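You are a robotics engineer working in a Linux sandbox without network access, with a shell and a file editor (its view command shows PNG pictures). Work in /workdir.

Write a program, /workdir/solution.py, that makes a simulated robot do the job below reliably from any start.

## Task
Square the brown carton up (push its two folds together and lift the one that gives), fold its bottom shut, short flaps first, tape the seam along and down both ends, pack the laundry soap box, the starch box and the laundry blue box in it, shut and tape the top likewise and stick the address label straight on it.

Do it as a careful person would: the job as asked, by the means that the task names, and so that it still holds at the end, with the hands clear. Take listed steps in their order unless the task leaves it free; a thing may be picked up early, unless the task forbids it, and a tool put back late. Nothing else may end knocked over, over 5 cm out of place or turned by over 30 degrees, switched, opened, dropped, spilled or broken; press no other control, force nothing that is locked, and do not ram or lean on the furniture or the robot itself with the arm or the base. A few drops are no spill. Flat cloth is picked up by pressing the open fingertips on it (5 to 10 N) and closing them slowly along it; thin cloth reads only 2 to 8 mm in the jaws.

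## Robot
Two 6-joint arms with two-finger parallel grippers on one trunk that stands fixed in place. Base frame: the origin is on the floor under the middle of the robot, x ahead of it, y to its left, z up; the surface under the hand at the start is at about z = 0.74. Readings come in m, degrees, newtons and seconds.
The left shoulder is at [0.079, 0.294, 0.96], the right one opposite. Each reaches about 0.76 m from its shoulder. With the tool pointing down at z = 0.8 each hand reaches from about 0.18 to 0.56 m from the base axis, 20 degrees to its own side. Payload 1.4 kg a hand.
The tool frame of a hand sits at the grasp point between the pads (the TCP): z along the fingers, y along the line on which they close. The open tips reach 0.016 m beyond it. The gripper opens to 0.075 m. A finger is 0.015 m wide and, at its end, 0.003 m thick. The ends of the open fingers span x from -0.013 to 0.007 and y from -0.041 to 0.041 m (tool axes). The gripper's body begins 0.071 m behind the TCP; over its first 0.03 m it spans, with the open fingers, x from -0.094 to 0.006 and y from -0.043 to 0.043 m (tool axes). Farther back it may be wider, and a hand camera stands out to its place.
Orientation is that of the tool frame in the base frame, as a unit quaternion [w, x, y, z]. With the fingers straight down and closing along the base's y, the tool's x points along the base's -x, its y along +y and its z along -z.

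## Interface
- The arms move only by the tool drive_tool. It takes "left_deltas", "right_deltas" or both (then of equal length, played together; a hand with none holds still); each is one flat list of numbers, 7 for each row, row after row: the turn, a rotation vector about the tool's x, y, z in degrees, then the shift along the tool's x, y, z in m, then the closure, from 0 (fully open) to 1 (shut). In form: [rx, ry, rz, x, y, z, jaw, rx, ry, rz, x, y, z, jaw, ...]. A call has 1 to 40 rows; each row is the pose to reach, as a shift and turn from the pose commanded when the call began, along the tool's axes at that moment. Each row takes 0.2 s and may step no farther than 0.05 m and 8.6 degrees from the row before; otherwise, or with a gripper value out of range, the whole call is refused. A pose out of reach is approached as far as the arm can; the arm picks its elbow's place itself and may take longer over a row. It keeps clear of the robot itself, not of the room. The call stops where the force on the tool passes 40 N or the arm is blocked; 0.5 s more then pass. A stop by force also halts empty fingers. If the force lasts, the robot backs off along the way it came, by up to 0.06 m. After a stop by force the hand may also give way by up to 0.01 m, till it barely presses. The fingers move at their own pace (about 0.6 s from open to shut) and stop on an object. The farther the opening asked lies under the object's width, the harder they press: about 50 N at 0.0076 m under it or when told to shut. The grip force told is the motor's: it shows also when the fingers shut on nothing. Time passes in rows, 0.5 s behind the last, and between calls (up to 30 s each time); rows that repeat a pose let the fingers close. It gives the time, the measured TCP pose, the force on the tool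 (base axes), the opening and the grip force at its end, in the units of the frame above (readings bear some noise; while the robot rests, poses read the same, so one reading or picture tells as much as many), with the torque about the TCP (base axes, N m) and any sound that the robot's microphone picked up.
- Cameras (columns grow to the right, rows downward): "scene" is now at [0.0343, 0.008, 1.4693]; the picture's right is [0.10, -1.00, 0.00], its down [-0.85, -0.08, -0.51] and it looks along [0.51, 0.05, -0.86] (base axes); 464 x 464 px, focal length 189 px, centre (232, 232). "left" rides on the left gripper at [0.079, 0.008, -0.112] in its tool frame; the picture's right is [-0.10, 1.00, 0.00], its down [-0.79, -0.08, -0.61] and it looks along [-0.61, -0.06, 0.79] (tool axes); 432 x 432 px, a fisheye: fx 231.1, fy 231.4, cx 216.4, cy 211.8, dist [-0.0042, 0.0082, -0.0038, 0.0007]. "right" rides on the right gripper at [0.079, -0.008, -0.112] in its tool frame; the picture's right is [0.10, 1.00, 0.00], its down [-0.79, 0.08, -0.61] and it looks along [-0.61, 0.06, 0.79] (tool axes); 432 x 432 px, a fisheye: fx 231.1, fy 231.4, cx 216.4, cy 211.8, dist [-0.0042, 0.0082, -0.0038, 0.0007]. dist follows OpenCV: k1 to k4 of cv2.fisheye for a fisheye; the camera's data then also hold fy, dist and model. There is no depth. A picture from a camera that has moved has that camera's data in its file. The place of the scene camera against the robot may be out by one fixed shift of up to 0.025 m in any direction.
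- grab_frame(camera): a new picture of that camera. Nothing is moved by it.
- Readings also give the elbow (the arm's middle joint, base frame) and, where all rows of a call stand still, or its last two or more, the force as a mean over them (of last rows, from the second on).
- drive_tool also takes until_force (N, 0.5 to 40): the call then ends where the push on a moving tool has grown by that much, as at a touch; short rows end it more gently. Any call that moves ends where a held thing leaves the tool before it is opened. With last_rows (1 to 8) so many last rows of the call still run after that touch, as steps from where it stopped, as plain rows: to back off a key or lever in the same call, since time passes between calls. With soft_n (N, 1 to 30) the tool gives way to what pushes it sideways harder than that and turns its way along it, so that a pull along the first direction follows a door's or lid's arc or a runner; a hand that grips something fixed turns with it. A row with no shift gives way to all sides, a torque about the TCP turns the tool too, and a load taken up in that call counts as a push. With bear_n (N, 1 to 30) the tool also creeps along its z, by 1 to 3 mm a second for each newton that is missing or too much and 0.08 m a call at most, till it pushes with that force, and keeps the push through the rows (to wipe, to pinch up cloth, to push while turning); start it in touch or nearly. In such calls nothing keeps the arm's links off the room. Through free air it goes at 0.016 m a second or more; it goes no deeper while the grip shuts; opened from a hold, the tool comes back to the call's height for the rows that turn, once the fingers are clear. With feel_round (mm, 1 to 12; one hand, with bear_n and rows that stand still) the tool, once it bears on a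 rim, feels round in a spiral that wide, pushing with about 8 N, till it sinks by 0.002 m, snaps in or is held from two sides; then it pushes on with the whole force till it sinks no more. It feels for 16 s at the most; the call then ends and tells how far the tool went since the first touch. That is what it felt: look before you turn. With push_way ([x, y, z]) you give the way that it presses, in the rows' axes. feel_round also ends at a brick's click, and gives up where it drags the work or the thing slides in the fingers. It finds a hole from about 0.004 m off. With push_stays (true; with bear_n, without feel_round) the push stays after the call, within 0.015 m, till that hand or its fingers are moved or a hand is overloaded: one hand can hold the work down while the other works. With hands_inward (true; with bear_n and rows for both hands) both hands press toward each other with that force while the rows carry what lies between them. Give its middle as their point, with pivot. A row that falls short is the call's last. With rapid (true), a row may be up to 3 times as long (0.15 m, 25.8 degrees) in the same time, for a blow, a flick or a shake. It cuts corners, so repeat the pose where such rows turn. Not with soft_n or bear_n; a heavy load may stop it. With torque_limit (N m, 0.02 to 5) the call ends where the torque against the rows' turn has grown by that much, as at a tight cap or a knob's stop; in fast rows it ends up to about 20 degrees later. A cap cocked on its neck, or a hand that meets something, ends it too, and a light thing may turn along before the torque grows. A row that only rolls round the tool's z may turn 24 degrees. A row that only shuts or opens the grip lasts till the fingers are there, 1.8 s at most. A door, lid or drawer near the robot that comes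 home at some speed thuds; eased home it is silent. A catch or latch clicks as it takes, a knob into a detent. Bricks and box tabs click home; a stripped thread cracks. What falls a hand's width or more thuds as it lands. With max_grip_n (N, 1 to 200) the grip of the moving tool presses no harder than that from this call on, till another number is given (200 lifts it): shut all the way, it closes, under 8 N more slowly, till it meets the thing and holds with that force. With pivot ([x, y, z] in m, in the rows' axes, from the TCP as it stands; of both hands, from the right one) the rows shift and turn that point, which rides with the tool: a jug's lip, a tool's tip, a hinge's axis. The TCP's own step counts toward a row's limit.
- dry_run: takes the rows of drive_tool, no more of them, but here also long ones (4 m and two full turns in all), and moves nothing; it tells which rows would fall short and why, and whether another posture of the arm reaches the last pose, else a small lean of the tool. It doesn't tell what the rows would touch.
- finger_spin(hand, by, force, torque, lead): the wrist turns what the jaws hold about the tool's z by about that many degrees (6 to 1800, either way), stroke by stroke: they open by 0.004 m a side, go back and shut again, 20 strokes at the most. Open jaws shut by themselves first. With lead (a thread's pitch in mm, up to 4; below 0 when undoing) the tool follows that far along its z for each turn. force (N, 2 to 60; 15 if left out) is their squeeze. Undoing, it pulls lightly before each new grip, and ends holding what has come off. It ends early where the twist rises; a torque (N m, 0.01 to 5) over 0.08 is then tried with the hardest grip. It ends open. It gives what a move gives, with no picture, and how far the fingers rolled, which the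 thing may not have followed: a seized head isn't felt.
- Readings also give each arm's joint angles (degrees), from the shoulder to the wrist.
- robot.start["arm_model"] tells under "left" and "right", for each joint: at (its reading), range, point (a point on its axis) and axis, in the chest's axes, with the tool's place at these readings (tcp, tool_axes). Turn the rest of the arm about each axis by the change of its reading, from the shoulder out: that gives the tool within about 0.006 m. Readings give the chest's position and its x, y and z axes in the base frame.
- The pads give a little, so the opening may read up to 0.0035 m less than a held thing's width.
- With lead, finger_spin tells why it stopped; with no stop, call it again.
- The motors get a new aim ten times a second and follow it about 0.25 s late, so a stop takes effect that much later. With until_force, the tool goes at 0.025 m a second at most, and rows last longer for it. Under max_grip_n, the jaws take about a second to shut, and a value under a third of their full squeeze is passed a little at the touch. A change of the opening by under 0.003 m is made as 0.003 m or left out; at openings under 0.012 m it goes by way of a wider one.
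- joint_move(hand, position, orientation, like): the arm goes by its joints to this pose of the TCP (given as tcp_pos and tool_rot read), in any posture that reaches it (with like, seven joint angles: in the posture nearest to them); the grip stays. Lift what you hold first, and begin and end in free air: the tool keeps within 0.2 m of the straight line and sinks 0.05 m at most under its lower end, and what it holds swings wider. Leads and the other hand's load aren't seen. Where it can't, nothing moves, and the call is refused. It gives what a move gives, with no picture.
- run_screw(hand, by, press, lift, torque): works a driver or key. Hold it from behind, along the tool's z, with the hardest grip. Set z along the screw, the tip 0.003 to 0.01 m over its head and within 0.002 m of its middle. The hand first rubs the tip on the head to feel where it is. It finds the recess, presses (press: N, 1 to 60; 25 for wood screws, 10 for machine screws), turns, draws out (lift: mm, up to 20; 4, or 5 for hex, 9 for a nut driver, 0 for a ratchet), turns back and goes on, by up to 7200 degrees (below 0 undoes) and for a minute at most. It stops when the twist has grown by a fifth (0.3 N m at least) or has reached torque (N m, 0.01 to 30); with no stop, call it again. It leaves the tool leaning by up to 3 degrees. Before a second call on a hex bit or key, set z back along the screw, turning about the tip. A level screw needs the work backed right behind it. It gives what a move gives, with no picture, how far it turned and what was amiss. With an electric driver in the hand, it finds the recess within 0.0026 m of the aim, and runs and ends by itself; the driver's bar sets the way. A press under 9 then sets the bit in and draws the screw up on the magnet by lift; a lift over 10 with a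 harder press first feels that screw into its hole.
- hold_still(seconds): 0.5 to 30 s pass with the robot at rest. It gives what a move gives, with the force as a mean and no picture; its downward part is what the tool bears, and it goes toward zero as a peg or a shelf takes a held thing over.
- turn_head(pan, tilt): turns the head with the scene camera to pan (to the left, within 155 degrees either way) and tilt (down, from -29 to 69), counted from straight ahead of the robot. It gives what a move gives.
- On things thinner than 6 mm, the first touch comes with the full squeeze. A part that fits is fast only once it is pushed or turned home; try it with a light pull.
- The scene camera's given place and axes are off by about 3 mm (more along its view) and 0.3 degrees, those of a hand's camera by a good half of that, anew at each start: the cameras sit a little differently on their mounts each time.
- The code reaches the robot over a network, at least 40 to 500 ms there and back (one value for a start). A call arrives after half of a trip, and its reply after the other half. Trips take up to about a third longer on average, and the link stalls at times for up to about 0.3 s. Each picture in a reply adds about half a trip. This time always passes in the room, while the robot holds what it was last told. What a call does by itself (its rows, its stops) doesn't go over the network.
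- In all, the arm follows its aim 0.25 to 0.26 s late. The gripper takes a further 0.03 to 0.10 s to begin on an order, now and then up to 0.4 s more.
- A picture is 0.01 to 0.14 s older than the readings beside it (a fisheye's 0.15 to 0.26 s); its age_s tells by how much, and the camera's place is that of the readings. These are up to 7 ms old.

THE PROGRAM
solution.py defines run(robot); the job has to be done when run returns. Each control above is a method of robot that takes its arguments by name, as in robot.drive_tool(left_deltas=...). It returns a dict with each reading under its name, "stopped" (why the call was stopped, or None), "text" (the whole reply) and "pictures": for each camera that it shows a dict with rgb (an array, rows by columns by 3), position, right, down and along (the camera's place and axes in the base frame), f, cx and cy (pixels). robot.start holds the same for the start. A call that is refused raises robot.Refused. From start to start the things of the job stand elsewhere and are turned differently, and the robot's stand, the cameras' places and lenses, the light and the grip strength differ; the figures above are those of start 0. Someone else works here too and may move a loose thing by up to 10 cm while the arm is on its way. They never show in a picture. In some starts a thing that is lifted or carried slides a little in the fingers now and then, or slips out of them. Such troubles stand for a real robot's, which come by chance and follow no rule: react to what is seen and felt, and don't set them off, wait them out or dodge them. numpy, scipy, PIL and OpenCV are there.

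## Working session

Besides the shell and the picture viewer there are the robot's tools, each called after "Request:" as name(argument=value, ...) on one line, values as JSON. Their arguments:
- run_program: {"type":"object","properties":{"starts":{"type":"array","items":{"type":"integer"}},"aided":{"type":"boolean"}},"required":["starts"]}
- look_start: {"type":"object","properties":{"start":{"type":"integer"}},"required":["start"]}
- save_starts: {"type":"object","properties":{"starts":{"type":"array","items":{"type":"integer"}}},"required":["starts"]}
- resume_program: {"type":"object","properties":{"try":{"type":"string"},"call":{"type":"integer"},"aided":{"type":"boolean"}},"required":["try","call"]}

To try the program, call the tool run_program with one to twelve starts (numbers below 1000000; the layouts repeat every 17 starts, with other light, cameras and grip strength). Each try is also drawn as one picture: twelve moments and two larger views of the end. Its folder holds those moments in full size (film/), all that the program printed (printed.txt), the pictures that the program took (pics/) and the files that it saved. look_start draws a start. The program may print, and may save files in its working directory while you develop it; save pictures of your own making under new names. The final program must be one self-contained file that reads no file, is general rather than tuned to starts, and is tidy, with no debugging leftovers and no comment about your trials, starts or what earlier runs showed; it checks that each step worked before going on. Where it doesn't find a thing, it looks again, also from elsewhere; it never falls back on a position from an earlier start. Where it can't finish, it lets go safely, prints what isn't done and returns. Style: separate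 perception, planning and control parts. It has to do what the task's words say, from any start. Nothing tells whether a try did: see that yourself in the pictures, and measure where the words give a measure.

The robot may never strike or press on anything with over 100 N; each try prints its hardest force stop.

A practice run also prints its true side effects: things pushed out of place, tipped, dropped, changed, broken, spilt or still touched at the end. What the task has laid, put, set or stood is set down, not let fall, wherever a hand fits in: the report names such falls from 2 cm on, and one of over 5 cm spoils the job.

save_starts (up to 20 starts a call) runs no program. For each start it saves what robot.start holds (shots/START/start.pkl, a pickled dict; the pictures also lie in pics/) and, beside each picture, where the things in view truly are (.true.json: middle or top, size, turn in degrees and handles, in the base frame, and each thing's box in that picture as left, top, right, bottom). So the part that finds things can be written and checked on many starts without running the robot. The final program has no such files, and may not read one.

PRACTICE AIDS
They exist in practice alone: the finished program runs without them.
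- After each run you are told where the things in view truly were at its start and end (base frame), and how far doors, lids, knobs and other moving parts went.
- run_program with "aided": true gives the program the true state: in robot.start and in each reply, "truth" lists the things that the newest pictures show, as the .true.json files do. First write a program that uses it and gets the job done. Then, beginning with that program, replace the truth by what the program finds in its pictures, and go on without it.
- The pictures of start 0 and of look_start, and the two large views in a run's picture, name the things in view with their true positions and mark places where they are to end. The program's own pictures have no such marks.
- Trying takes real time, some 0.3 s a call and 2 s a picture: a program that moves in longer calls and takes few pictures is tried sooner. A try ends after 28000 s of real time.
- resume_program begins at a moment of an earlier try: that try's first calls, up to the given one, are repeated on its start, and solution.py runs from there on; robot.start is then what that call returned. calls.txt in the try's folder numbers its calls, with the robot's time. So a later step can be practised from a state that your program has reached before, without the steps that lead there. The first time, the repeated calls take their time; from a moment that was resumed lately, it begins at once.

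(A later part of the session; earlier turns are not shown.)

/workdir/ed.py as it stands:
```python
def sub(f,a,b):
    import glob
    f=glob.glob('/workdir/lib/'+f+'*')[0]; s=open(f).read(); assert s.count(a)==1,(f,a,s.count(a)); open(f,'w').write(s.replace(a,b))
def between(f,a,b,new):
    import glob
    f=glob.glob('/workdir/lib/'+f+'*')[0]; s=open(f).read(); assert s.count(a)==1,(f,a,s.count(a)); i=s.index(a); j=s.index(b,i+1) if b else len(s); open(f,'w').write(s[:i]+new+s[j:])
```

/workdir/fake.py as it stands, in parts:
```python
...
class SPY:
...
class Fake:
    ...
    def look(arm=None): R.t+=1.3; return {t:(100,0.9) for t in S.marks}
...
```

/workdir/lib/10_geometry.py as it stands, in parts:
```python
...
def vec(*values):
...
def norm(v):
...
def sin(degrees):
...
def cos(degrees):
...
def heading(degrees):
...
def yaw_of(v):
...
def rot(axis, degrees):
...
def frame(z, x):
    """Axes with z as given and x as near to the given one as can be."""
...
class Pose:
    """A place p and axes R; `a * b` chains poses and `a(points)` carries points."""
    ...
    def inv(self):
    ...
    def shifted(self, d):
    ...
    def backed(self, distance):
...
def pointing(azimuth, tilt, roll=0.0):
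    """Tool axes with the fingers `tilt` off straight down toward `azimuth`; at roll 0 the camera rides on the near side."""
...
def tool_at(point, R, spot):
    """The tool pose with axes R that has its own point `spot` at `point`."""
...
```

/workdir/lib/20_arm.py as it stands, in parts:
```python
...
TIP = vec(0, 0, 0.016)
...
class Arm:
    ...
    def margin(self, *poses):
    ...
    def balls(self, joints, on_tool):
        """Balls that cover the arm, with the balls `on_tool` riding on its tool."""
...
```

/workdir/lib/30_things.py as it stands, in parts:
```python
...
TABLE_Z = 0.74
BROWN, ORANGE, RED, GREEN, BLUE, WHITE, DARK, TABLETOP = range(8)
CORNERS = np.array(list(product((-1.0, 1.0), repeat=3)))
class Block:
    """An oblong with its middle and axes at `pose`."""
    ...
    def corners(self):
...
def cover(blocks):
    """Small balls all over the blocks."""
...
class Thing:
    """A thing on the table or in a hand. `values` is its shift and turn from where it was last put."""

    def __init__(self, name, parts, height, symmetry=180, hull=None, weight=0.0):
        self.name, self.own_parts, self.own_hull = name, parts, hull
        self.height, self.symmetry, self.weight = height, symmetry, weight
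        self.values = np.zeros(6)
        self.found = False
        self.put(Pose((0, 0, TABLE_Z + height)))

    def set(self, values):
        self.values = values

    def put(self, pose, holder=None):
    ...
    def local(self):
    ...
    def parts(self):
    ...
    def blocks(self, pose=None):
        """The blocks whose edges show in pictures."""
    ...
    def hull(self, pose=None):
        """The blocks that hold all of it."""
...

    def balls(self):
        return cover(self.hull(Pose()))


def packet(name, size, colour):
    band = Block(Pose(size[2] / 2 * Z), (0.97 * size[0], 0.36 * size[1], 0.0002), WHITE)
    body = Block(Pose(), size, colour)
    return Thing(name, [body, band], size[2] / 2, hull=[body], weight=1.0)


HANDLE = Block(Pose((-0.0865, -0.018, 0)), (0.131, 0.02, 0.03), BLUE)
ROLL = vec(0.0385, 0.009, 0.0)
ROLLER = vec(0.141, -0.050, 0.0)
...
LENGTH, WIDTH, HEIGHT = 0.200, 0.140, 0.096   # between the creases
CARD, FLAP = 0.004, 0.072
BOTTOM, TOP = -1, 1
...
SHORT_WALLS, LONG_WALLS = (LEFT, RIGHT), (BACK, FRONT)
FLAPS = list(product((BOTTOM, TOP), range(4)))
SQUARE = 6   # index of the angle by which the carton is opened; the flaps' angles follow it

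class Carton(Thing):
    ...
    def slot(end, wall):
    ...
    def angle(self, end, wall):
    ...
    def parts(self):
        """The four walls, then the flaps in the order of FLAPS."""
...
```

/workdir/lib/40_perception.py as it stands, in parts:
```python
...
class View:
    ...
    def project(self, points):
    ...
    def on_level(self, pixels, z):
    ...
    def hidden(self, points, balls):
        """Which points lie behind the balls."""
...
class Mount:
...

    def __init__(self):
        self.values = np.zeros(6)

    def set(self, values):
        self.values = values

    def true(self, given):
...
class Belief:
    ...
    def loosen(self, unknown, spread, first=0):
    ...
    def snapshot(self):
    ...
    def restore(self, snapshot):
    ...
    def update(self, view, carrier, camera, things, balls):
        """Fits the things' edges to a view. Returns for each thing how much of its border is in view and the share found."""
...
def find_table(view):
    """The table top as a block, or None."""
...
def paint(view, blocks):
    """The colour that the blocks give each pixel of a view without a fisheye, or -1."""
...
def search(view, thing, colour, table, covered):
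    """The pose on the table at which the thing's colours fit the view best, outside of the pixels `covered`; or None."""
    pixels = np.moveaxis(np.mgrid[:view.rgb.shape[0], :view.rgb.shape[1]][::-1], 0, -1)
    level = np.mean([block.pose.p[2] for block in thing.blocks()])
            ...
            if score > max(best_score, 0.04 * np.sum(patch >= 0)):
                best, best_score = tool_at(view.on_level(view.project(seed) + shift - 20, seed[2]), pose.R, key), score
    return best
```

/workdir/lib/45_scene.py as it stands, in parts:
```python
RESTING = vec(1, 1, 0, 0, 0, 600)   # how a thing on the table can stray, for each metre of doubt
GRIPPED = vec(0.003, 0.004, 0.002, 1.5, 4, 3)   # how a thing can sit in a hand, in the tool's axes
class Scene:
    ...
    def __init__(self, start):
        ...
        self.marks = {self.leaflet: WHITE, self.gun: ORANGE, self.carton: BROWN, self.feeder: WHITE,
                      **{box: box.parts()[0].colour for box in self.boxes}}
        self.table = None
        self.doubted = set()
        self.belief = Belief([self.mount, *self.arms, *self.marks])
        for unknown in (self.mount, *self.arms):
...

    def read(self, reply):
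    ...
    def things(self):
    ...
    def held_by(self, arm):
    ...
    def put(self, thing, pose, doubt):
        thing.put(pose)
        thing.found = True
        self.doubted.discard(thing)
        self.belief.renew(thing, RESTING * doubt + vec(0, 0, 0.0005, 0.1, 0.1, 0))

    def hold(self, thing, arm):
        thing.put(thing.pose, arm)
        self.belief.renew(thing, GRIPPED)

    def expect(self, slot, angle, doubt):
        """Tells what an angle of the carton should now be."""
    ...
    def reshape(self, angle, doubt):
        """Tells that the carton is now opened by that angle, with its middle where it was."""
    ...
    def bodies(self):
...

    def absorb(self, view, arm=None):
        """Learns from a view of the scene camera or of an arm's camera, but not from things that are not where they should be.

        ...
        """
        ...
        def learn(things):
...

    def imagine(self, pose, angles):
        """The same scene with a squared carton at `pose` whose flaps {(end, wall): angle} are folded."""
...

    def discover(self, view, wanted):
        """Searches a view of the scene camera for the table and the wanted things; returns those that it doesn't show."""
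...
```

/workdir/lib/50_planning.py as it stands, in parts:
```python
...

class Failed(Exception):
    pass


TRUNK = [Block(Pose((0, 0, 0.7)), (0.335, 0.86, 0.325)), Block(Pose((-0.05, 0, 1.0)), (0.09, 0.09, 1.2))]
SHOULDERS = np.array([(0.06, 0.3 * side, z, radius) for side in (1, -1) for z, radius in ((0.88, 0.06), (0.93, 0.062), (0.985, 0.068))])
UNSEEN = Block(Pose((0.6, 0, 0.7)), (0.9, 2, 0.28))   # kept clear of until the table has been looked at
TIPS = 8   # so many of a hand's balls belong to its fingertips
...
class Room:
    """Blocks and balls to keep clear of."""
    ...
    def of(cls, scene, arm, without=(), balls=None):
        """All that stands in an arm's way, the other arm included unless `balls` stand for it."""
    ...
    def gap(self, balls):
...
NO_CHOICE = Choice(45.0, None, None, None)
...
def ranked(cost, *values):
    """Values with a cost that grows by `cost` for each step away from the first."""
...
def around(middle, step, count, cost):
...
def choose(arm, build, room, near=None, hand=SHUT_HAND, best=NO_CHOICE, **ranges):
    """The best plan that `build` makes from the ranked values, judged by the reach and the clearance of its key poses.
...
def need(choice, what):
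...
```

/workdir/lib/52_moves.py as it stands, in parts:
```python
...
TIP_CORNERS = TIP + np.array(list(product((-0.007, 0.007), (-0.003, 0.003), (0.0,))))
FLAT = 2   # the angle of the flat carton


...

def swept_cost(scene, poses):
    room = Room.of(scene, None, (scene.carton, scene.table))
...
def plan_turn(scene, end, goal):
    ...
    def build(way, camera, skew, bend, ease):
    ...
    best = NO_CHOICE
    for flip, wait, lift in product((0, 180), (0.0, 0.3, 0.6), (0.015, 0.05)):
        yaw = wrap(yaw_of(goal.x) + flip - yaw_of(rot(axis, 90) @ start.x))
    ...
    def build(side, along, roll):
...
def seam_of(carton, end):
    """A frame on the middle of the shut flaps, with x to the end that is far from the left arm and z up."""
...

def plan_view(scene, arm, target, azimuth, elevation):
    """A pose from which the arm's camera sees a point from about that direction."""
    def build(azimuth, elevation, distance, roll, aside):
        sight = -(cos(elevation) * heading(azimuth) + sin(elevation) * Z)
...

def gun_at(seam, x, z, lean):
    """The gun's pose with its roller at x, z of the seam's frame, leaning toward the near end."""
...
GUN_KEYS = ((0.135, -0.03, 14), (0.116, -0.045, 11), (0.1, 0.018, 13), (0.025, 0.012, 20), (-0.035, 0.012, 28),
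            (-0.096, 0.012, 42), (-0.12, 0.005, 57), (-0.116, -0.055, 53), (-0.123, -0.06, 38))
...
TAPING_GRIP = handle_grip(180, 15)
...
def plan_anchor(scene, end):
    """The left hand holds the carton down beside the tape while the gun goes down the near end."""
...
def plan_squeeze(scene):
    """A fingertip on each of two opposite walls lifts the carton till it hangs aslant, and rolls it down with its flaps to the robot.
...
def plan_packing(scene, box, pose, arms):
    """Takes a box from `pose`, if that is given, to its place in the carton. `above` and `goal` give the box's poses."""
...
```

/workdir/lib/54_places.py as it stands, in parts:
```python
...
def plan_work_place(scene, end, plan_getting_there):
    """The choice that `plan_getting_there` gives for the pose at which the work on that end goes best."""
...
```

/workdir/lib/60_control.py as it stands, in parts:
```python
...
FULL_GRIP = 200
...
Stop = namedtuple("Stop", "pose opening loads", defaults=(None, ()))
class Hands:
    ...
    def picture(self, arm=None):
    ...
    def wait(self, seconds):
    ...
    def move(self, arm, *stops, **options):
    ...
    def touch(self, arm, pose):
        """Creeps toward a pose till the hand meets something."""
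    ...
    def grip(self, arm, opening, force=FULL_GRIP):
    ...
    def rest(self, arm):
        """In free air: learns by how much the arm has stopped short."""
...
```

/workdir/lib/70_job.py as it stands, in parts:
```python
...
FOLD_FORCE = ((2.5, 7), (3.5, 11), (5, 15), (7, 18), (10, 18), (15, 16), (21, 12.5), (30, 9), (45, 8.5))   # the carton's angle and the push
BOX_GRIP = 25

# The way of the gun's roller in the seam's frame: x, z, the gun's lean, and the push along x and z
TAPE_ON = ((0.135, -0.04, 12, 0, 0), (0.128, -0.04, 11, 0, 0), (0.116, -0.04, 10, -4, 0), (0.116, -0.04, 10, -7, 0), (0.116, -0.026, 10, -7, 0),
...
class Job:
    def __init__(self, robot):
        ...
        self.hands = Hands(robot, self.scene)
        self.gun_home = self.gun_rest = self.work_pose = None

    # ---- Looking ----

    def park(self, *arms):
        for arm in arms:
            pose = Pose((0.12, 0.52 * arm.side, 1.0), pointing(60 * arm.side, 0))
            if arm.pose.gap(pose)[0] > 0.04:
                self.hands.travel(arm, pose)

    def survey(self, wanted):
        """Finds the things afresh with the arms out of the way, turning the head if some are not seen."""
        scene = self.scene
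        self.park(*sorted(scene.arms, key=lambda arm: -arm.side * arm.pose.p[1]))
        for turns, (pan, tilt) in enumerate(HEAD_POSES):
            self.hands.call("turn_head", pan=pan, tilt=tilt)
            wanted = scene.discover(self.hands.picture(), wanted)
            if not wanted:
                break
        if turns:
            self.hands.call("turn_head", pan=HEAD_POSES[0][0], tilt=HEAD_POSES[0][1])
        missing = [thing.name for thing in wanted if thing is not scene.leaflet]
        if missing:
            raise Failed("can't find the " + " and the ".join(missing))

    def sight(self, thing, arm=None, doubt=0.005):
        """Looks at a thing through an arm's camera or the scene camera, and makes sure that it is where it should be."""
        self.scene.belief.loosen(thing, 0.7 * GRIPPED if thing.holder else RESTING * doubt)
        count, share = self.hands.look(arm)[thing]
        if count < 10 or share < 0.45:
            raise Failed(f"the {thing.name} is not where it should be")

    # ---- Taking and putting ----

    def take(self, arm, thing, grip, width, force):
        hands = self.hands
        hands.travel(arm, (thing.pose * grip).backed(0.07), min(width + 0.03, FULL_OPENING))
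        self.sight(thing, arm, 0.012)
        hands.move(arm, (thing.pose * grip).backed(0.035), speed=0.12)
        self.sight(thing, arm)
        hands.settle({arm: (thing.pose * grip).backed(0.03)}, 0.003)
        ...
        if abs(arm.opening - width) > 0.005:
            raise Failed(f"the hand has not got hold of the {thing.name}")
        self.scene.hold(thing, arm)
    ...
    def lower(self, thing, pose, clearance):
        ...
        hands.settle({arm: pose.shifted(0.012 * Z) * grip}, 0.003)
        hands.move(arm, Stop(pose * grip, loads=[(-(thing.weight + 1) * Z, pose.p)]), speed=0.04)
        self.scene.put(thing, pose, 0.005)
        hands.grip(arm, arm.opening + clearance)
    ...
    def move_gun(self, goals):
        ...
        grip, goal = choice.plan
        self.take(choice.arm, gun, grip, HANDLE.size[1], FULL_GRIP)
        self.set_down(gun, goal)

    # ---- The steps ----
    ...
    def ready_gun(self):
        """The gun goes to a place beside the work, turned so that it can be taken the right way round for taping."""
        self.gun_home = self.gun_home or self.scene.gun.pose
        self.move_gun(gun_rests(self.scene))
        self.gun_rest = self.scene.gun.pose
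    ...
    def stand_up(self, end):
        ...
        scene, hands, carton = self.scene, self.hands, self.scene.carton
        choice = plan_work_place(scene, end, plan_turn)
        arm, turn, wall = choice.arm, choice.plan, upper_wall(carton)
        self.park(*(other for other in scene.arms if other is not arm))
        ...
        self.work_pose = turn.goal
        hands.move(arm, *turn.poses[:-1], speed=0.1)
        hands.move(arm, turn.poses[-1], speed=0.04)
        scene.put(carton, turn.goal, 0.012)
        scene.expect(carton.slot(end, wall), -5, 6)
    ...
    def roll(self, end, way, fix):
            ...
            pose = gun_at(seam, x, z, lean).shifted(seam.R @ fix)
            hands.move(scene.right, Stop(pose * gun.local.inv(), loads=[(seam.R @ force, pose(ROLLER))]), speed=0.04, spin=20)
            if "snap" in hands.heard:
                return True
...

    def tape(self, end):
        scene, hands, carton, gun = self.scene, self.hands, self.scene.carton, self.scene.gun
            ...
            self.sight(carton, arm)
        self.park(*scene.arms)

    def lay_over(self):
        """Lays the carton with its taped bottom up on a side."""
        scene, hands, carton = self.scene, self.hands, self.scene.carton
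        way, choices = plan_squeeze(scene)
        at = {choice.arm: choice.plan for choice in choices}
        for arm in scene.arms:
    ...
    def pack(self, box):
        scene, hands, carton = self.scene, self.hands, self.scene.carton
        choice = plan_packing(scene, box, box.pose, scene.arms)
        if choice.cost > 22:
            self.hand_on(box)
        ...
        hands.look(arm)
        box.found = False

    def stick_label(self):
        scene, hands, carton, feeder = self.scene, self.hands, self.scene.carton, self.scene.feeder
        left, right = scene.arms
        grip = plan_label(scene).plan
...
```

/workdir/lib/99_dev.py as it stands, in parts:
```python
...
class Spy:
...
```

```bash
cd /workdir; cat > /tmp/e.py <<'EOF'
from ed import *
# ---- things
sub('30','''        self.found = False
        self.put(Pose((0, 0, TABLE_Z + height)))
''','''        self.found = False
        self.put(Pose((0, 0, TABLE_Z + height)))
        self.rest = self.pose   # where it last lay
''')
between('30','def packet(','HANDLE = ','''class Packet(Thing):
    """A box of goods. Its z is up whichever face it lies on, and its x is the longer side of that face."""

    def __init__(self, name, size, colour):
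        super().__init__(name, None, size[2] / 2, weight=1.0)
        self.size, self.colour, self.packed = vec(*size), colour, False
        self.lie(2)

    def lie(self, axis):
        """Tells which of the box's own axes is upright."""
        size = np.r_[np.delete(self.size, axis), self.size[axis]]
        band = Block(Pose(size[2] / 2 * Z), (0.97 * size[0], 0.36 * size[1], 0.0002), WHITE)
        self.own_hull, self.height = [Block(Pose(), size, self.colour)], size[2] / 2
        self.own_parts = self.own_hull + [band] * (axis == 2)

    def attitudes(self, fallen):
        for axis in (2, 1, 0)[:3 if fallen else 1]:
            yield partial(self.lie, axis), np.eye(3)


''')
sub('30','''    def balls(self):
        return cover(self.hull(Pose()))
''','''    def balls(self):
        return cover(self.hull(Pose()))

    def resting(self, place, R, lift=0.0):
        """Its pose with axes R whose lowest corner is `lift` over the table."""
        lowest = min(block.corners()[:, 2].min() for block in self.hull(Pose(R=R)))
        return Pose((*place[:2], TABLE_Z + lift - lowest), R)
''')
EOF
grep -n "resting(\|\.height" lib/[2-7]*.py | cut -c1-170; sed -n '1,30p' lib/10_geometry.py; grep -n "^def \|^class \|    def " lib/10_geometry.py; sed -n '/^class Arm/,$p' lib/20_arm.py | sed -n '57,118p'
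```

```text
lib/30_things.py:70:        self.height, self.symmetry, self.weight = height, symmetry, weight
lib/52_moves.py:77:def resting(carton, place, R, lift=0.0):
lib/52_moves.py:125:            way = [start] + [resting(carton, start.p + t * (goal.p - start.p), R, lift * ramp(t, 0, 0.2)) for t, R in zip(times, turns)]
lib/52_moves.py:325:        goal = resting(carton, start.p + slide * X, rot(Z, yaw) @ rot(left, 90) @ start.R)
lib/52_moves.py:327:        lifting = [resting(carton, start.toward(rolling[0], t).p, rot(Z, yaw * t) @ rot(left, HANGING * t) @ start.R, 0.008) for t in np.linspace(0, 1
lib/52_moves.py:356:    return tool_at((box.height - BOX_DEPTH) * Z, pointing(turn, tilt), TIP)
lib/52_moves.py:377:        level = 1.5 * CARD + BOX_DROP - HEIGHT / 2 + box.height * cos(lean) + width / 2 * abs(sin(lean))
lib/52_moves.py:378:        above = Pose((slot[0], slot[1] / 2, HEIGHT / 2 + FLAP + box.height + 0.02), rot(X, swing) @ R)
lib/54_places.py:24:        rest = Pose((x, y, TABLE_Z + scene.gun.height), rot(Z, yaw))
lib/70_job.py:158:            ground = self.feel_table({arm: at[arm](FLAT, 0.012)[0] for arm in scene.arms}, carton.pose.p[2] - carton.height)
lib/70_job.py:418:        scene.put(box, Pose((*box.pose.p[:2], TABLE_Z + 2 * CARD + box.height), rot(Z, yaw_of(box.pose.x))), 0.005)
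import copy
import math
import re
from collections import namedtuple
from functools import partial
from itertools import product

import cv2
import numpy as np
from scipy import ndimage
from scipy.spatial.distance import cdist
from scipy.spatial.transform import Rotation


# ============================================================================
# Geometry
# ============================================================================

X, Y, Z = np.eye(3)


def vec(*values):
    return np.array(values, float)


def norm(v):
    return math.sqrt(np.dot(v, v))


def unit(v):
22:def vec(*values):
26:def norm(v):
30:def unit(v):
34:def cross(a, b):
38:def sin(degrees):
42:def cos(degrees):
46:def tan(degrees):
50:def atan2(y, x):
54:def wrap(degrees, period=360.0):
58:def heading(degrees):
62:def yaw_of(v):
66:def from_rotvec(degrees):
70:def rotvec(R):
75:def rot(axis, degrees):
79:def frame(z, x):
86:class Pose:
89:    def __init__(self, p=np.zeros(3), R=np.eye(3)):
93:    def __mul__(self, other):
96:    def __call__(self, points):
103:    def inv(self):
106:    def shifted(self, d):
109:    def backed(self, distance):
112:    def turned(self, R, about=None):
116:    def toward(self, other, t):
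119:    def gap(self, other):
124:def nudge(values):
129:def pointing(azimuth, tilt, roll=0.0):
134:def tool_at(point, R, spot):
    def solve(self, pose):
        """Joint readings for a true tool pose and their least distance from a limit (below 0: out of reach)."""
        joints, stretch = self._solve(self.base_inv * pose * self.tool_inv)
        joints -= self.offsets
        return joints, min(min(joints - JOINT_LOW), min(JOINT_HIGH - joints), stretch + 0.6 * self.offsets[2])

    def margin(self, *poses):
        return min(self.solve(pose)[1] for pose in poses)

    def eased(self, pose):
        """The pose, turned about the fingertips as little as brings it within reach."""
        for _ in range(10):
            margin, tip = self.margin(pose), pose(TIP)
            if margin > 2:
                break
            slope = vec(*(self.margin(pose.turned(rot(axis, 1), tip)) - margin for axis in (X, Y, Z))) + 1e-9
            pose = pose.turned(rot(slope, min((2.5 - margin) / norm(slope), 2.5)), tip)
        return pose

    def at(self, joints):
        """The true tool pose for joint readings."""
        return self.base * self._links(joints + self.offsets)[1] * self.tool

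    def joints_read(self, reading):
        return self._solve(reading.shifted(-self.mount))[0]

    def reading_at(self, joints):
        return self._links(joints)[1].shifted(self.mount)

    @property
    def joints(self):
        return self.joints_read(self.reading)

    @property
    def pose(self):
        return self.at(self.joints)

    def give(self, joints, loads):
        """How far the command must lie beyond the joints for the soft arm to exert the loads (force, point)."""
        links, tool = self._links(joints + self.offsets)
        shoulder, elbow, knuckle, wrist = self.base(links)
        across = heading(90 - self.side * joints[0])
        axes = (-self.side * Z, across, across, across, self.side * cross(unit(wrist - knuckle), across), -self.side * tool.z)
        pivots = (self.base.p, shoulder, elbow, knuckle, wrist, wrist)
        return [sum(axis @ cross(point - pivot, force) for force, point in loads) for axis, pivot in zip(axes, pivots)] / JOINT_STIFFNESS

    def balls(self, joints, on_tool):
        """Balls that cover the arm, with the balls `on_tool` riding on its tool."""
        links, tool = self._links(joints + self.offsets)
        shoulder, elbow, knuckle, wrist = self.base(links)
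        across = heading(90 - self.side * joints[0])
        crank = elbow + 0.06 * rot(across, FOREARM_CRANK - 90) @ unit(knuckle - elbow)
        outward = cross(unit(wrist - knuckle), across)
        centres = LINK_MIX @ np.array([shoulder, elbow, crank, knuckle, wrist, outward])
        return np.vstack([carried(self.base * tool * self.tool, on_tool), np.column_stack([centres, LINK_RADII])])

    def body(self):
        return self.balls(self.joints, hand_balls(self.opening))


LINK_MIX = np.vstack([np.linspace([0.3, 0.7, 0, 0, 0, 0], [0, 1, 0, 0, 0, 0], 2), np.linspace([0, 0, 1, 0, 0, 0], [0, 0, 0, 1, 0, 0], 7),
                      [[0, 0, 0, 0, 1, 0.08], [0, 0, 0, 0, 1, 0.045], [0, 0, 0, 0.5, 0.5, 0.05]]])
```

```bash
cd /workdir; cat > /tmp/e.py <<'EOF'
from ed import *
# ---- things
sub('30','''        self.put(Pose((0, 0, TABLE_Z + height)))
''','''        self.put(Pose((0, 0, TABLE_Z + height)))
        self.rest = self.pose   # where it last lay
''')
sub('30','''    """A thing on the table or in a hand. `values` is its shift and turn from where it was last put."""
''','''    """A thing on the table or in a hand. `values` is its shift and turn from where it was last put."""

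    WAYS = 1   # in so many ways it can come to lie
''')
sub('30','''    def balls(self):
        return cover(self.hull(Pose()))
''','''    def balls(self):
        return cover(self.hull(Pose()))

    def resting(self, place, R, lift=0.0):
        """Its pose with axes R whose lowest corner is `lift` over the table."""
        lowest = min(block.corners()[:, 2].min() for block in self.hull(Pose(R=R)))
        return Pose((*place[:2], TABLE_Z + lift - lowest), R)

    def lying(self, way):
        """Takes the thing to lie in one of its ways, and returns a pose for that."""
        return self.rest
''')
between('30','def packet(','HANDLE = ','''class Packet(Thing):
    """A box of goods. Its z is up whichever face it lies on, and its x is along the longer side of that face."""

    WAYS = 3

    def __init__(self, name, size, colour):
        super().__init__(name, None, size[2] / 2, weight=1.0)
        self.size, self.colour, self.packed = vec(*size), colour, False
        self.lying(0)

    def lying(self, way):
        size = np.r_[np.delete(self.size, 2 - way), self.size[2 - way]]
        band = Block(Pose(size[2] / 2 * Z), (0.97 * size[0], 0.36 * size[1], 0.0002), WHITE)
        self.own_hull, self.height = [Block(Pose(), size, self.colour)], size[2] / 2
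        self.own_parts = self.own_hull + [band] * (way == 0)
        return self.resting(self.rest.p, np.eye(3))


''')
sub('30','''    def __init__(self):
        super().__init__("carton", None, WIDTH / 2 + CARD)
        self.values = np.r_[np.zeros(6), 2.0, np.zeros(len(FLAPS))]
        self.put(Pose(self.anchor.p, frame(X, Y)))
''','''    ATTITUDES = (frame(-Z, X), frame(Z, X), frame(X, Y), frame(-X, Y), frame(X, Z), frame(-X, Z))
    WAYS = 1 + len(ATTITUDES)

    def __init__(self):
        super().__init__("carton", None, WIDTH / 2 + CARD)
        self.values = np.r_[np.zeros(6), FLAT, np.zeros(len(FLAPS))]
        self.put(Pose(self.anchor.p, frame(X, Y)))
        self.rest = self.pose

    def lying(self, way):
        return self.resting(self.rest.p, self.ATTITUDES[way - 1]) if way and self.square > 60 else self.rest

    def upper_end(self):
        """The end that is up, or 0 if the carton lies on a side."""
        return round(self.pose.z[2])
''')
sub('30','''SQUARE = 6 ''','''FLAT = 2   # the angle of the flat carton
SQUARE = 6 ''')
sub('52','''FLAT = 2   # the angle of the flat carton
''','')
between('52','def resting(','def swept_cost','')
import re
f='/workdir/lib/52_moves.py'; s=open(f).read(); s=s.replace('resting(carton, ','carton.resting('); open(f,'w').write(s)
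sub('52','''def plan_view(scene, arm, target, azimuth, elevation):
    """A pose from which the arm's camera sees a point from about that direction."""
''','''def plan_view(scene, arms, target, azimuth, elevation, distance):
    """A pose from which the camera of one of the arms sees a point from about that direction."""
''')
between('52','    def build(azimuth, elevation, distance, roll, aside):','def gun_at','''    def build(arm, azimuth, elevation, distance, roll, aside):
        sight = -(cos(elevation) * heading(azimuth) + sin(elevation) * Z)
        camera = Pose(target - distance * sight, rot(sight, roll) @ frame(sight, heading(azimuth + 90)) @ rot(X, aside))
        pose = camera * scene.lens[arm].inv()
        return pose, [pose]

    best = NO_CHOICE
    for arm in arms:
        best = choose(arm, partial(build, arm), Room.of(scene, arm, scene.arms), best=best, azimuth=around(azimuth, 20, 2, 1.0),
                      elevation=around(elevation, 12, 2, 1.0), distance=ranked(1.0, distance, distance + 0.04, distance + 0.08),
                      roll=around(0, 45, 4, 0.1), aside=ranked(0.3, -22, -32, -12))
    return need(best, "have a close look")


''')
# ---- perception
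sub('40','''    """The pose on the table at which the thing's colours fit the view best, outside of the pixels `covered`; or None."""
''','''    """The score and the pose on the table at which the thing, as it lies, fits the view best outside of the pixels `covered`."""
''')
sub('40','''tool_at(view.on_level(view.project(seed) + shift - 20, seed[2]), pose.R, key), score
    return best''','''tool_at(view.on_level(view.project(seed) + shift - 20, seed[2]), pose.R, key), score
    return best_score, best''')
# ---- scene
f='/workdir/lib/45_scene.py'; s=open(f).read(); s=s.replace('packet(','Packet('); open(f,'w').write(s)
sub('45','''**{box: box.parts()[0].colour for box in self.boxes}}''','''**{box: box.colour for box in self.boxes}}''')
sub('45','''        self.doubted = set()
''','''        self.guesses = {}   # for each thing the ways and poses in which the last search took it to lie, the likeliest first
''')
sub('45','''        thing.found = True
        self.doubted.discard(thing)
''','''        thing.found, thing.rest = True, pose
''')
sub('45','''    def hold(self, thing, arm):
''','''    def lay(self, thing, way, pose):
        thing.lying(way)
        self.put(thing, pose, 0.012)

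    def hold(self, thing, arm):
        thing.rest = thing.pose
''')
between('45','    def absorb(','    def imagine(','''    def learn(self, view, arm, things):
        def camera():
            return arm.pose * self.lens[arm] if arm else self.mount.true(view.given)

        return self.belief.update(view, arm or self.mount, camera, things, self.bodies)

    def absorb(self, view, arm=None):
        """Learns from a view of the scene camera or of an arm's camera, but not from things that are not where they should be.

        Returns for each thing how much of its rim is in view and the share of it that was found.
        """
        if arm:
            arm.reading = view.given * self.lens[arm].inv()
        for moved in (other for other in self.arms if other is arm or self.held_by(other)):
            shift, turn = moved.reading.gap(self.seen_from[moved])
            self.seen_from[moved] = moved.reading
            self.belief.loosen(moved, moved.DRIFT * min(1.5, 0.4 + shift / 0.15 + turn / 40))
        before, seen = self.belief.snapshot(), self.learn(view, arm, self.things())
        strays = {thing for thing, (count, share) in seen.items() if count >= 15 and share < 0.3}
        if strays:
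            self.belief.restore(before)
            if len(strays) < len(seen):
                seen.update(self.learn(view, arm, [thing for thing in seen if thing not in strays]))
        return defaultdict(lambda: (0, 0.0), seen)

    def pick(self, view, arm, thing, guesses):
        """Acts on that one of the guesses about a thing which a view bears out best."""
        def support(guess):
            before = self.belief.snapshot()
            guess()
            count, _ = self.learn(view, arm, self.things())[thing]
            self.belief.restore(before)
            if count == 0:
                return -math.inf
            own = view.outline.owner == view.outline.things.index(thing)
            return (view.matched[own] - 0.5) @ view.outline.weight[own]

        max(guesses, key=support)()

''')
between('45','    def discover(',None,'''    def discover(self, view, wanted, fallen):
        """Searches a view of the scene camera for the table and the wanted things; returns those that it doesn't show."""
        view.pose = self.mount.true(view.given)
        self.table = self.table or find_table(view)
        if self.table is None:
            return wanted
        pixels = np.moveaxis(np.mgrid[:view.rgb.shape[0]:4, :view.rgb.shape[1]:4][::-1], 0, -1) + 1.5
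        behind = view.hidden(view.on_level(pixels, TABLE_Z).reshape(-1, 3), self.bodies()).reshape(pixels.shape[:2])
        behind = np.kron(behind, np.ones((4, 4), bool))[:view.rgb.shape[0], :view.rgb.shape[1]]
        for thing in wanted:
            thing.found = False
        for thing in (thing for thing in self.marks if thing in wanted):
            taken = paint(view, [block for other in self.things() for block in other.blocks() if thing is not self.carton]) >= 0
            covered, finds = behind | ndimage.binary_dilation(taken, iterations=2), []
            for way in range(thing.WAYS if fallen else 1):
                thing.put(thing.lying(way))
                score, pose = search(view, thing, self.marks[thing], self.table, covered)
                finds += [(score * 0.99 ** way, way, pose)] if pose else []
            self.guesses[thing] = [find[1:] for find in sorted(finds, key=lambda find: -find[0])[:3]]
            if finds:
                self.lay(thing, *self.guesses[thing][0])
        seen = self.absorb(view)
        for thing in wanted:
            thing.found = thing.found and seen[thing][1] > 0.3
        return [thing for thing in wanted if not thing.found]

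    def reconsider(self, view, arm, thing):
        """Makes out from a close view how a thing lies that has been searched for, and how the carton is folded."""
        self.pick(view, arm, thing, [partial(self.lay, thing, *guess) for guess in self.guesses[thing]])
        end = self.carton.upper_end()
        if thing is self.carton and end and end not in thing.taped:
            self.absorb(view, arm)
            for wall in LONG_WALLS + SHORT_WALLS:
                under = wall in SHORT_WALLS and max(thing.angle(end, other) for other in LONG_WALLS) > 25
                self.pick(view, arm, thing, [partial(self.expect, thing.slot(end, wall), angle, 9) for angle in (80, 60, 40, 20, 0)[:1 if under else None]])
        return self.absorb(view, arm)[thing]
''')
sub('30','''        self.rest = self.pose

    def lying''','''        self.rest, self.taped = self.pose, set()

    def lying''')
sub('10','from collections import namedtuple','from collections import defaultdict, namedtuple')
EOF
python3 /tmp/e.py; grep -n "doubted\|packet(" lib/*.py fake.py off*.py | head
```

```text
(no output)
```

```bash
cd /workdir; cat > /tmp/e.py <<'EOF'
from ed import *
sub('45','''    def learn(self, view, arm, things):
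        def camera():
            return arm.pose * self.lens[arm] if arm else self.mount.true(view.given)

        return self.belief.update(view, arm or self.mount, camera, things, self.bodies)
''','''    def camera(self, view, arm):
        return arm.pose * self.lens[arm] if arm else self.mount.true(view.given)

    def learn(self, view, arm, things):
        return self.belief.update(view, arm or self.mount, partial(self.camera, view, arm), things, self.bodies)
''')
sub('45','''    def discover(self, view, wanted, fallen):
        """Searches a view of the scene camera for the table and the wanted things; returns those that it doesn't show."""
        view.pose = self.mount.true(view.given)
''','''    def discover(self, view, arm, wanted, fallen):
        """Searches a view for the table and the wanted things, which may have fallen; returns those that it doesn't show."""
        view.pose = self.camera(view, arm)
''')
sub('45','''        seen = self.absorb(view)
        for thing in wanted:''','''        seen = self.absorb(view, arm)
        for thing in wanted:''')
open('/workdir/lib/45_scene.py','a').write('''
    def note_contents(self, view, arm):
        """Notes which boxes a view into the open carton shows inside of it."""
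        self.absorb(view, arm)
        corners = Block(self.carton.pose, (LENGTH, WIDTH, HEIGHT)).corners()
        mouth = np.zeros(view.rgb.shape[:2], np.uint8)
        cv2.fillConvexPoly(mouth, cv2.convexHull(np.int32(view.project(corners[CORNERS[:, 2] > 0]))), 1)
        pixel_area = (norm(view.pose.p - self.carton.pose.p) / view.focal[0]) ** 2
        for box in self.boxes:
            area = np.sum((view.shares[box.colour] > 0.5) * mouth) * pixel_area
            SPY.say('inside', box.name, round(area * 1e6))  # DEV
            if area > 0.00015 and not box.found:
                box.packed = True
''')
sub('50','''class Failed(Exception):
    pass
''','''class Failed(Exception):
    """A step has gone wrong; `thing` is what is then in doubt."""

    def __init__(self, why, thing=None):
        super().__init__(why)
        self.thing = thing
''')
between('70','        self.gun_home = self.gun_rest','    # ---- Taking and putting','''        self.gun_home = self.gun_rest = self.work_pose = None

    # ---- Looking ----

    def park(self, *arms):
        for arm in sorted(arms, key=lambda arm: -arm.side * arm.pose.p[1]):
            pose = Pose((0.12, 0.52 * arm.side, 1.0), pointing(60 * arm.side, 0))
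            if arm.pose.gap(pose)[0] > 0.04:
                self.hands.travel(arm, pose)

    def close_view(self, arms, target, azimuth, elevation, distance):
        """A view of a point through the camera of one of the arms, and that arm."""
        choice = plan_view(self.scene, arms, target, azimuth, elevation, distance)
        self.park(*(other for other in self.scene.arms if other is not choice.arm))
        self.hands.travel(choice.arm, choice.plan, 0)
        return self.hands.picture(choice.arm), choice.arm

    def look_inside(self):
        scene = self.scene
        scene.note_contents(*self.close_view(scene.arms, scene.carton.pose.p, yaw_of(seam_of(scene.carton, TOP).x) + 180, 82, 0.3))

    def survey(self, wanted, fallen=False):
        """Finds things afresh with the arms out of the way; for those that are not seen the head turns and the hands go to look."""
        scene, hands = self.scene, self.hands
        self.park(*scene.arms)
        for pan, tilt in HEAD_POSES:
            hands.call("turn_head", pan=pan, tilt=tilt)
            wanted = [thing for thing in scene.discover(hands.picture(), None, wanted, fallen) if thing is not scene.leaflet or pan != HEAD_POSES[1][0]]
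            if not wanted:
                break
        hands.call("turn_head", pan=HEAD_POSES[0][0], tilt=HEAD_POSES[0][1])
        if wanted and scene.carton.found and scene.carton.upper_end() == TOP:
            self.look_inside()
            wanted = [thing for thing in wanted if thing not in scene.boxes or not thing.packed]
        for y in (0.1, -0.2, 0.4, -0.5):
            if wanted:
                wanted = scene.discover(*self.close_view(scene.arms, vec(0.45, y, TABLE_Z), 180, 75, 0.42), wanted, fallen)
        if wanted:
            raise Failed("can't find the " + " and the ".join(thing.name for thing in wanted), wanted[0])

    def sight(self, thing, arm=None, doubt=0.005):
        """Looks at a thing through an arm's camera or the scene camera, and makes sure that it is where it should be."""
        for scale in (1, 2.5):
            self.scene.belief.loosen(thing, scale * (0.7 * GRIPPED if thing.holder else RESTING * doubt))
            count, share = self.hands.look(arm)[thing]
            if count >= 10 and share >= 0.45:
                return
        raise Failed(f"the {thing.name} is not where it should be", thing)

    # ---- Mishaps ----

    def let_go(self, arm):
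        """Puts down what a hand still holds, and takes the hand away."""
        scene, hands = self.scene, self.hands
        for thing in scene.held_by(arm):
            if arm.opening > 0.012:
                hands.travel(arm, thing.rest.shifted(0.06 * Z) * thing.local.inv())
                self.lower(thing, thing.rest, 0.02)
            else:
                scene.put(thing, thing.rest, 0.01)
                thing.found = False
        if hands.jaw[arm] < arm.opening - 0.001:
            hands.grip(arm, arm.opening + 0.015)
        for away in (arm.pose.backed(0.04), arm.pose.backed(0.04).shifted(0.06 * Z)):
            try:
                return self.park(arm)
            except Failed:
                hands.move(arm, away, until_force=20)
        self.park(arm)

    def recover(self, doubted):
        """Frees the hands and makes out how things now lie, above all the one in doubt."""
        scene = self.scene
        self.hands.wait(1)
        for arm in sorted(scene.arms, key=lambda arm: len(scene.held_by(arm))):
            self.let_go(arm)
        for thing in scene.things():
            scene.belief.loosen(thing, RESTING * 0.003)
        seen = self.hands.look()
        loose = [thing for thing in scene.marks if thing is not scene.leaflet and not (thing in scene.boxes and thing.packed)]
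        scene.guesses = {thing: [] for thing in loose if thing is doubted}
        strays = [thing for thing in loose if not thing.found or (seen[thing][1] < 0.5 and (seen[thing][0] > 15 or thing is doubted))]
        if strays:
            self.survey(strays, fallen=True)
        for thing in [thing for thing in scene.guesses if thing.found]:
            count, share = scene.reconsider(*self.close_view(scene.arms, thing.pose.p, 180, 60, 0.34 if thing is scene.carton else 0.24), thing)
            if count < 10 or share < 0.4:
                thing.found = False
                raise Failed(f"can't make out how the {thing.name} lies", thing)
        self.park(*scene.arms)

    def attempt(self, step):
        mishap = None
        for _ in range(TRIES):
            try:
                if mishap:
                    self.recover(mishap.thing or self.scene.carton)
                return step()
            except Failed as failure:
                print(f"Mishap: {failure}")
                SPY.say('MISHAP', failure)  # DEV
                mishap = failure
        raise mishap

''')
sub('45','''        self.pick(view, arm, thing, [partial(self.lay, thing, *guess) for guess in self.guesses[thing]])
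''','''        if self.guesses[thing]:
            self.pick(view, arm, thing, [partial(self.lay, thing, *guess) for guess in self.guesses[thing]])
        else:
            self.belief.loosen(thing, RESTING * 0.008)
''')
sub('70','BOX_GRIP = 25\n','BOX_GRIP = 25\nTRIES = 5\n')
sub('70','''            raise Failed(f"the hand has not got hold of the {thing.name}")''','''            raise Failed(f"the hand has not got hold of the {thing.name}", thing)''')
sub('70','''        hands.move(arm, Stop(pose * grip, loads=[(-(thing.weight + 1) * Z, pose.p)]), speed=0.04)
''','''        hands.touch(arm, pose.shifted(-0.008 * Z) * grip)
''')
sub('70','''        self.take(choice.arm, gun, grip, HANDLE.size[1], FULL_GRIP)
        self.set_down(gun, goal)''','''        self.take(choice.arm, gun, grip, HANDLE.size[1], FULL_GRIP)
        self.gun_home = self.gun_home or gun.rest
        self.set_down(gun, goal)''')
sub('70','''        self.gun_home = self.gun_home or self.scene.gun.pose
''','')
sub('70','''        choice = plan_work_place(scene, end, plan_turn)
''','''        if carton.upper_end() == end:
            return
        choice = plan_work_place(scene, end, plan_turn)
''')
sub('70','''        hands.move(arm, *turn.poses[:-1], speed=0.1)
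        hands.move(arm, turn.poses[-1], speed=0.04)
''','''        hands.move(arm, *turn.poses[:-1], turn.poses[-1].shifted(0.012 * Z), speed=0.1)
        hands.touch(arm, turn.poses[-1].shifted(-0.005 * Z))
''')
sub('52','(0.0, 0.3, 0.6), (0.015, 0.05))','(0.0, 0.3, 0.6), (0.025, 0.05))')
sub('70','''        way, choices = plan_squeeze(scene)
''','''        if carton.upper_end() != BOTTOM:
            return
        way, choices = plan_squeeze(scene)
''')
sub('70','''        self.park(*scene.arms)
        self.sight(carton)

    def hand_on''','''        self.park(*scene.arms)
        self.sight(carton)

    def hand_on''')
between('70','    def tape(self, end):','    def lay_over','''    def lay_tape(self, end):
        scene, hands, carton, gun = self.scene, self.hands, self.scene.carton, self.scene.gun
        left, right = scene.arms
        if right.margin(gun.pose * TAPING_GRIP, (gun.pose * TAPING_GRIP).backed(0.07)) < 2:
            self.ready_gun()
        self.take(right, gun, TAPING_GRIP, HANDLE.size[1], FULL_GRIP)
        self.press_seam(end)
        hands.travel(right, gun_at(seam_of(carton, end), *GUN_KEYS[0]).shifted(0.02 * seam_of(carton, end).x) * gun.local.inv())
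        self.sight(gun, right)
        fix = np.zeros(3)
        self.roll(end, TAPE_ON, fix)
        hands.move(left, left.pose.shifted(0.03 * Z), left.pose.shifted(0.03 * Z).backed(0.04))
        anchor = plan_anchor(scene, end).plan
        hands.travel(left, anchor.shifted(0.03 * Z), 0)
        hands.move(left, anchor, Stop(anchor, loads=[(-14 * Z, anchor(TIP))]), speed=0.04)
        if not self.roll(end, TAPE_ALONG + TAPE_DOWN + TAPE_CUT, fix):
            raise Failed("the tape has not been cut")
        carton.taped.add(end)
        away = gun.pose.shifted(-0.03 * seam_of(carton, end).x)
        hands.move(right, away * gun.local.inv(), away.shifted(0.1 * Z) * gun.local.inv())
        hands.move(left, anchor.shifted(0.05 * Z))
        self.park(left)
        self.set_down(gun, self.gun_rest)

    def tape(self, end):
        scene, carton = self.scene, self.scene.carton
        if end not in carton.taped:
            self.lay_tape(end)
        for wall in LONG_WALLS:
            scene.expect(carton.slot(end, wall), 87, 10)
        self.sight(carton, None, 0.01)
        if min(carton.angle(end, wall) for wall in LONG_WALLS) < 75:
            carton.taped.remove(end)
            raise Failed("the tape doesn't hold the flaps")
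        for wall in range(4):
            scene.expect(carton.slot(end, wall), 90, 0.3)
        for arm in scene.arms:
            seam = seam_of(carton, end)
            scene.absorb(*self.close_view([arm], seam(vec(-arm.side * LENGTH / 2, 0, -0.02)), yaw_of(-arm.side * seam.x), 35, 0.2))
        self.park(*scene.arms)

''')
sub('70','''        choice = plan_packing(scene, box, box.pose, scene.arms)
''','''        if box.packed:
            return
        choice = plan_packing(scene, box, box.pose, scene.arms)
''')
sub('70','''        hands.look(arm)
        box.found = False
''','''        box.found = False
        scene.note_contents(hands.picture(arm), arm)
        if not box.packed:
            raise Failed(f"the {box.name} is not in the carton", box)
''')
sub('70','''        self.park(*sorted(''' ,'''        self.park(*sorted(''') if False else None
EOF
python3 /tmp/e.py; grep -n "\.rest\b" lib/*.py | grep -v "self.rest(" | wc -l; cat fake.py | head -60
```

```text
11
"""kinematic dry run: fake.py layouts..."""
from off1 import *
import inspect,traceback
class SPY:
    roller=staticmethod(lambda *a:0)
    say=staticmethod(lambda *a:0)
import dev; dev.SPY=SPY
class Fake:
    class Refused(Exception): pass
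    def __init__(s,job): s.job=job; s.t=0; s.n=0; s.out=[]
    def reply(s):
        r={'text':'heard: snap' if any(f.function=='roll' and f.frame.f_locals.get('lean')==36 for f in inspect.stack(0)) else '','stopped':None}
        for a in s.job.scene.arms:
            p=a.reading_at(a.joints_read(s.cmd[a])-s.job.hands.give[a]); r[a.name+'_tcp_pos']=p.p; r[a.name+'_tool_rot']=np.roll(Rotation.from_matrix(p.R).as_quat(),1); r[a.name+'_opening']=s.o[a]; r[a.name+'_force']=[0,0,0]
        return r
    def drive_tool(s,**k):
        s.n+=1
        for a in s.job.scene.arms:
            if a.name+'_deltas' in k:
                rows=np.reshape(k[a.name+'_deltas'],(-1,7)); P=[s.cmd[a]*Pose(r[3:6],from_rotvec(r[:3])) for r in rows]
                J=np.array([a.joints_read(p) for p in P]); m=min((J-JOINT_LOW).min(),(JOINT_HIGH-J).min(),J[:,2].min()-16)
                who=[f.function for f in inspect.stack(0) if f.filename.endswith('job.py')][-1]
                if m<1: s.out.append(f'{who}:{a.name[0]}m{m:.0f}j{np.argmin(np.minimum(J-JOINT_LOW-[0,0,14,0,0,0],JOINT_HIGH-J).min(0))+1}')
                for p,q in zip([s.cmd[a]]+P,P):
                    d=p.gap(q)
                    if d[0]>0.05 or d[1]>8.6: s.out.append(f'{who}: row too long {d}')
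                s.cmd[a]=P[-1]; o=0.075*(1-rows[-1,6])
                if o>0.001 or s.job.hands.jaw[a]>0.001:
                    w=[f.frame.f_locals['width'] for f in inspect.stack(0) if 'width' in f.frame.f_locals]; s.o[a]=o if o>0.001 or 'max_grip_n' not in k else w[0] if w else 0 if 'label' in who else 0.003
        s.t+=0.2*len(rows)+0.9; return s.reply()
    def hold_still(s,seconds): s.t+=seconds; return s.reply()
    def turn_head(s,**k): return s.reply()
def why(e):
    tb=e.__traceback__
    while tb.tb_next: tb=tb.tb_next
    L=tb.tb_frame.f_locals
    if 'hand' not in L: return ''
    arm,room,S=L['arm'],L['room'],L['self'].scene; out=f"margin {L['margin']:.0f}"
    for n,j in (('start',arm.joints),('goal',L['goal'])):
        B=arm.balls(j,L['hand']); c=[(Solids([b]).gap(B),f'{t.name}{i}',Solids([b])) for t in S.things() if t.holder is not arm for i,b in enumerate(t.hull())]+[(Solids([b]).gap(B),m,Solids([b])) for m,b in (('trunk',TRUNK[0]),('table',S.table))]
        g,m,so=min(c,key=lambda x:x[0]); k=np.argmin([so.gap(b[None]) for b in B]); out+=f" {n} gap {room.gap(B)*1000:.0f} ({m} {g*1000:.0f} ball {k}/{len(L['hand'])}) j{j.round()}"
    return out
def one(s):
    S=scene_of(s); J=Job.__new__(Job); J.scene=S; R=Fake(J); J.hands=Hands(R,S); J.gun_home=J.gun_rest=None; J.packed=[]; R.cmd={a:a.reading for a in S.arms}; R.o={a:0.075 for a in S.arms}
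    def look(arm=None): R.t+=1.3; return {t:(100,0.9) for t in S.marks}
    J.hands.look=look; t=time.time()
    for i,(name,step) in list(enumerate(J.steps()))[1:]:
        try: step()
        except Failed as e: R.out.append(why(e)); R.out.append(f'FAILED {i} {name}: {e} @'+' '.join(f'{f.name}:{f.lineno}' for f in traceback.extract_tb(e.__traceback__)[1:])); break
    return f'{s} sim {R.t:.0f} calls {R.n} real {time.time()-t:.0f} '+' '.join(dict.fromkeys(R.out))
if __name__=='__main__':
    from multiprocessing import Pool
    for o in Pool(2).imap(one,[int(a) for a in sys.argv[1:]] or range(12)): print(o,flush=True)
```

```bash
cd /workdir; cat > /tmp/e.py <<'EOF'
from ed import *
sub('70','''            wanted = [thing for thing in scene.discover(hands.picture(), None, wanted, fallen) if thing is not scene.leaflet or pan != HEAD_POSES[1][0]]
            if not wanted:
                break
        hands.call("turn_head", pan=HEAD_POSES[0][0], tilt=HEAD_POSES[0][1])
''','''            wanted = scene.discover(hands.picture(), None, wanted, fallen)
            if not wanted:
                break
        hands.call("turn_head", pan=HEAD_POSES[0][0], tilt=HEAD_POSES[0][1])
        wanted = [thing for thing in wanted if thing is not scene.leaflet]
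''')
sub('70','''            hands.move(scene.right, Stop(pose * gun.local.inv(), loads=[(seam.R @ force, pose(ROLLER))]), speed=0.04, spin=20)
''','''            with suppress(Failed):
                hands.move(scene.right, Stop(pose * gun.local.inv(), loads=[(seam.R @ force, pose(ROLLER))]), speed=0.04, spin=20)
            if scene.right.opening < 0.012:
                raise Failed("the tape gun has slipped out of the hand", gun)
''')
sub('10','from functools','from contextlib import suppress\nfrom functools')
s=open('/workdir/fake.py').read()
s=s.replace("J.hands.look=look;","J.hands.look=look; J.hands.picture=lambda arm=None:None; S.absorb=lambda v,a=None:look(); S.note_contents=lambda v,a:[setattr(b,'packed',True) for b in S.boxes if not b.found];")
open('/workdir/fake.py','w').write(s)
EOF
python3 /tmp/e.py; cat off1.py | head -30; cat dev.py; (time OMP_NUM_THREADS=1 python3 fake.py 0 2) 2>&1 | cut -c1-400; nproc
```

```text
from dev import *
import layouts
def scene_of(s):
    fs=sorted(glob.glob(f'/workdir/runs/060_start{s}/k/*.pkl')); P=[pickle.load(open(f,'rb')) for f in fs]
    S=Scene(dict(P[1]['reading'],pictures={'left':P[1],'right':P[2]})); S.read(P[0]['reading'])
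    S.discover(View(P[0]),list(S.marks)); T=layouts.things(s)
    if not S.gun.found: t=T['blue tape gun']; S.put(S.gun,Pose(t['centre'],rot(Z,t['yaw'])),0.002)
    for a in S.arms: a.reading=Pose((0.12,0.52*a.side,1.0),pointing(60*a.side,0))
    return S
if __name__=='__main__':
  for s in range(12):
    S=scene_of(s); t=time.time(); tb=S.table; near=tb.corners()[:,0].min()
    try:
        l,r,slide=plan_squaring(S,148); slide=slide.round(2); print(s,f'edge {near:.2f} c',S.carton.pose.p[:2].round(2),round(yaw_of(S.carton.pose.z)),slide,'L',round(l.cost,1),list(l.values.values()),'R',round(r.cost,1),list(r.values.values()),round(time.time()-t,1))
    except Failed as e: print(s,e)
import glob,pickle,time,sys,os,json
for f in sorted(glob.glob('/workdir/lib/[0-8]*.py')): exec(compile(open(f).read(),f,'exec'))
np.set_printoptions(precision=3,suppress=True,linewidth=200)
def overlay(view,s=2):
    im=cv2.resize(np.uint8(view.rgb),None,fx=s,fy=s,interpolation=cv2.INTER_CUBIC); o=getattr(view,'outline',None)
    if o is not None:
        px=view.project(o.points([t.blocks() for t in o.things]))
        for p,m,b in zip(px,view.matched,o.border):
            cv2.circle(im,tuple(int(v*16) for v in (p+0.5)*s-0.5),16,((0,255,255) if b else (255,255,0)) if m>0.5 else (255,0,0) if b else (255,0,255),-1,cv2.LINE_AA,4)
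    return im
def save(name,rgb): cv2.imwrite('/workdir/v/'+name+'.png',np.ascontiguousarray(rgb[...,::-1]))
def grid(ims,cols):
    H=max(i.shape[0] for i in ims);W=max(i.shape[1] for i in ims)
    ims=[np.pad(i,((0,H-i.shape[0]),(0,W-i.shape[1]),(0,0))) for i in ims]
    while len(ims)%cols: ims.append(ims[0]*0)
    return np.vstack([np.hstack(ims[i:i+cols]) for i in range(0,len(ims),cols)])
NAMES={'blue tape gun':'tape gun','brown carton':'carton'}
def errors(S,truth):
    out={}
    for t in truth:
        for th in S.things():
            if th.name==NAMES.get(t['name'],t['name']):
                p=th.pose*th.wall(FRONT)[0] if th is S.carton else th.pose
                out[th.name]=np.r_[(p.p-t['centre'])*1000,wrap(yaw_of(p.x)-t['yaw'],th.symmetry)]
    return out
multiprocessing.pool.RemoteTraceback: 
"""
Traceback (most recent call last):
  File "/workdir/fake.py", line 44, in one
    S=scene_of(s); J=Job.__new__(Job); J.scene=S; R=Fake(J); J.hands=Hands(R,S); J.gun_home=J.gun_rest=None; J.packed=[]; R.cmd={a:a.reading for a in S.arms}; R.o={a:0.075 for a in S.arms}
  File "/workdir/off1.py", line 6, in scene_of
    S.discover(View(P[0]),list(S.marks)); T=layouts.things(s)
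    ~~~~~~~~~~^^^^^^^^^^^^^^^^^^^^^^^^^^
TypeError: Scene.discover() missing 2 required positional arguments: 'wanted' and 'fallen'
"""

The above exception was the direct cause of the following exception:

Traceback (most recent call last):
  File "/workdir/fake.py", line 53, in <module>
    for o in Pool(2).imap(one,[int(a) for a in sys.argv[1:]] or range(12)): print(o,flush=True)
             ~~~~~~~~~~~~^^^^^^^^^^^^^^^^^^^^^^^^^^^^^^^^^^^^^^^^^^^^^^^^^
TypeError: Scene.discover() missing 2 required positional arguments: 'wanted' and 'fallen'

real	0m0.765s
user	0m0.484s
sys	0m0.189s
2
```

```bash
cd /workdir; sed -i 's/S.discover(View(P\[0\]),list(S.marks))/S.discover(View(P[0]),None,list(S.marks),False)/' off1.py; (time OMP_NUM_THREADS=1 timeout 570 python3 fake.py 0 2 1 3 4 5) 2>&1 | cut -c1-400
```

```text
0 sim 1091 calls 338 real 59 
2 sim 84 calls 28 real 36  FAILED 3 stand the carton bottom up: no hand can bring the carton to a place of work @stand_up:269 plan_work_place:76 need:139
1 sim 1056 calls 325 real 58 
3 sim 1102 calls 339 real 58 
4 sim 1050 calls 323 real 76 
5 sim 1104 calls 338 real 54 

real	2m54.191s
user	5m43.548s
sys	0m0.674s
```

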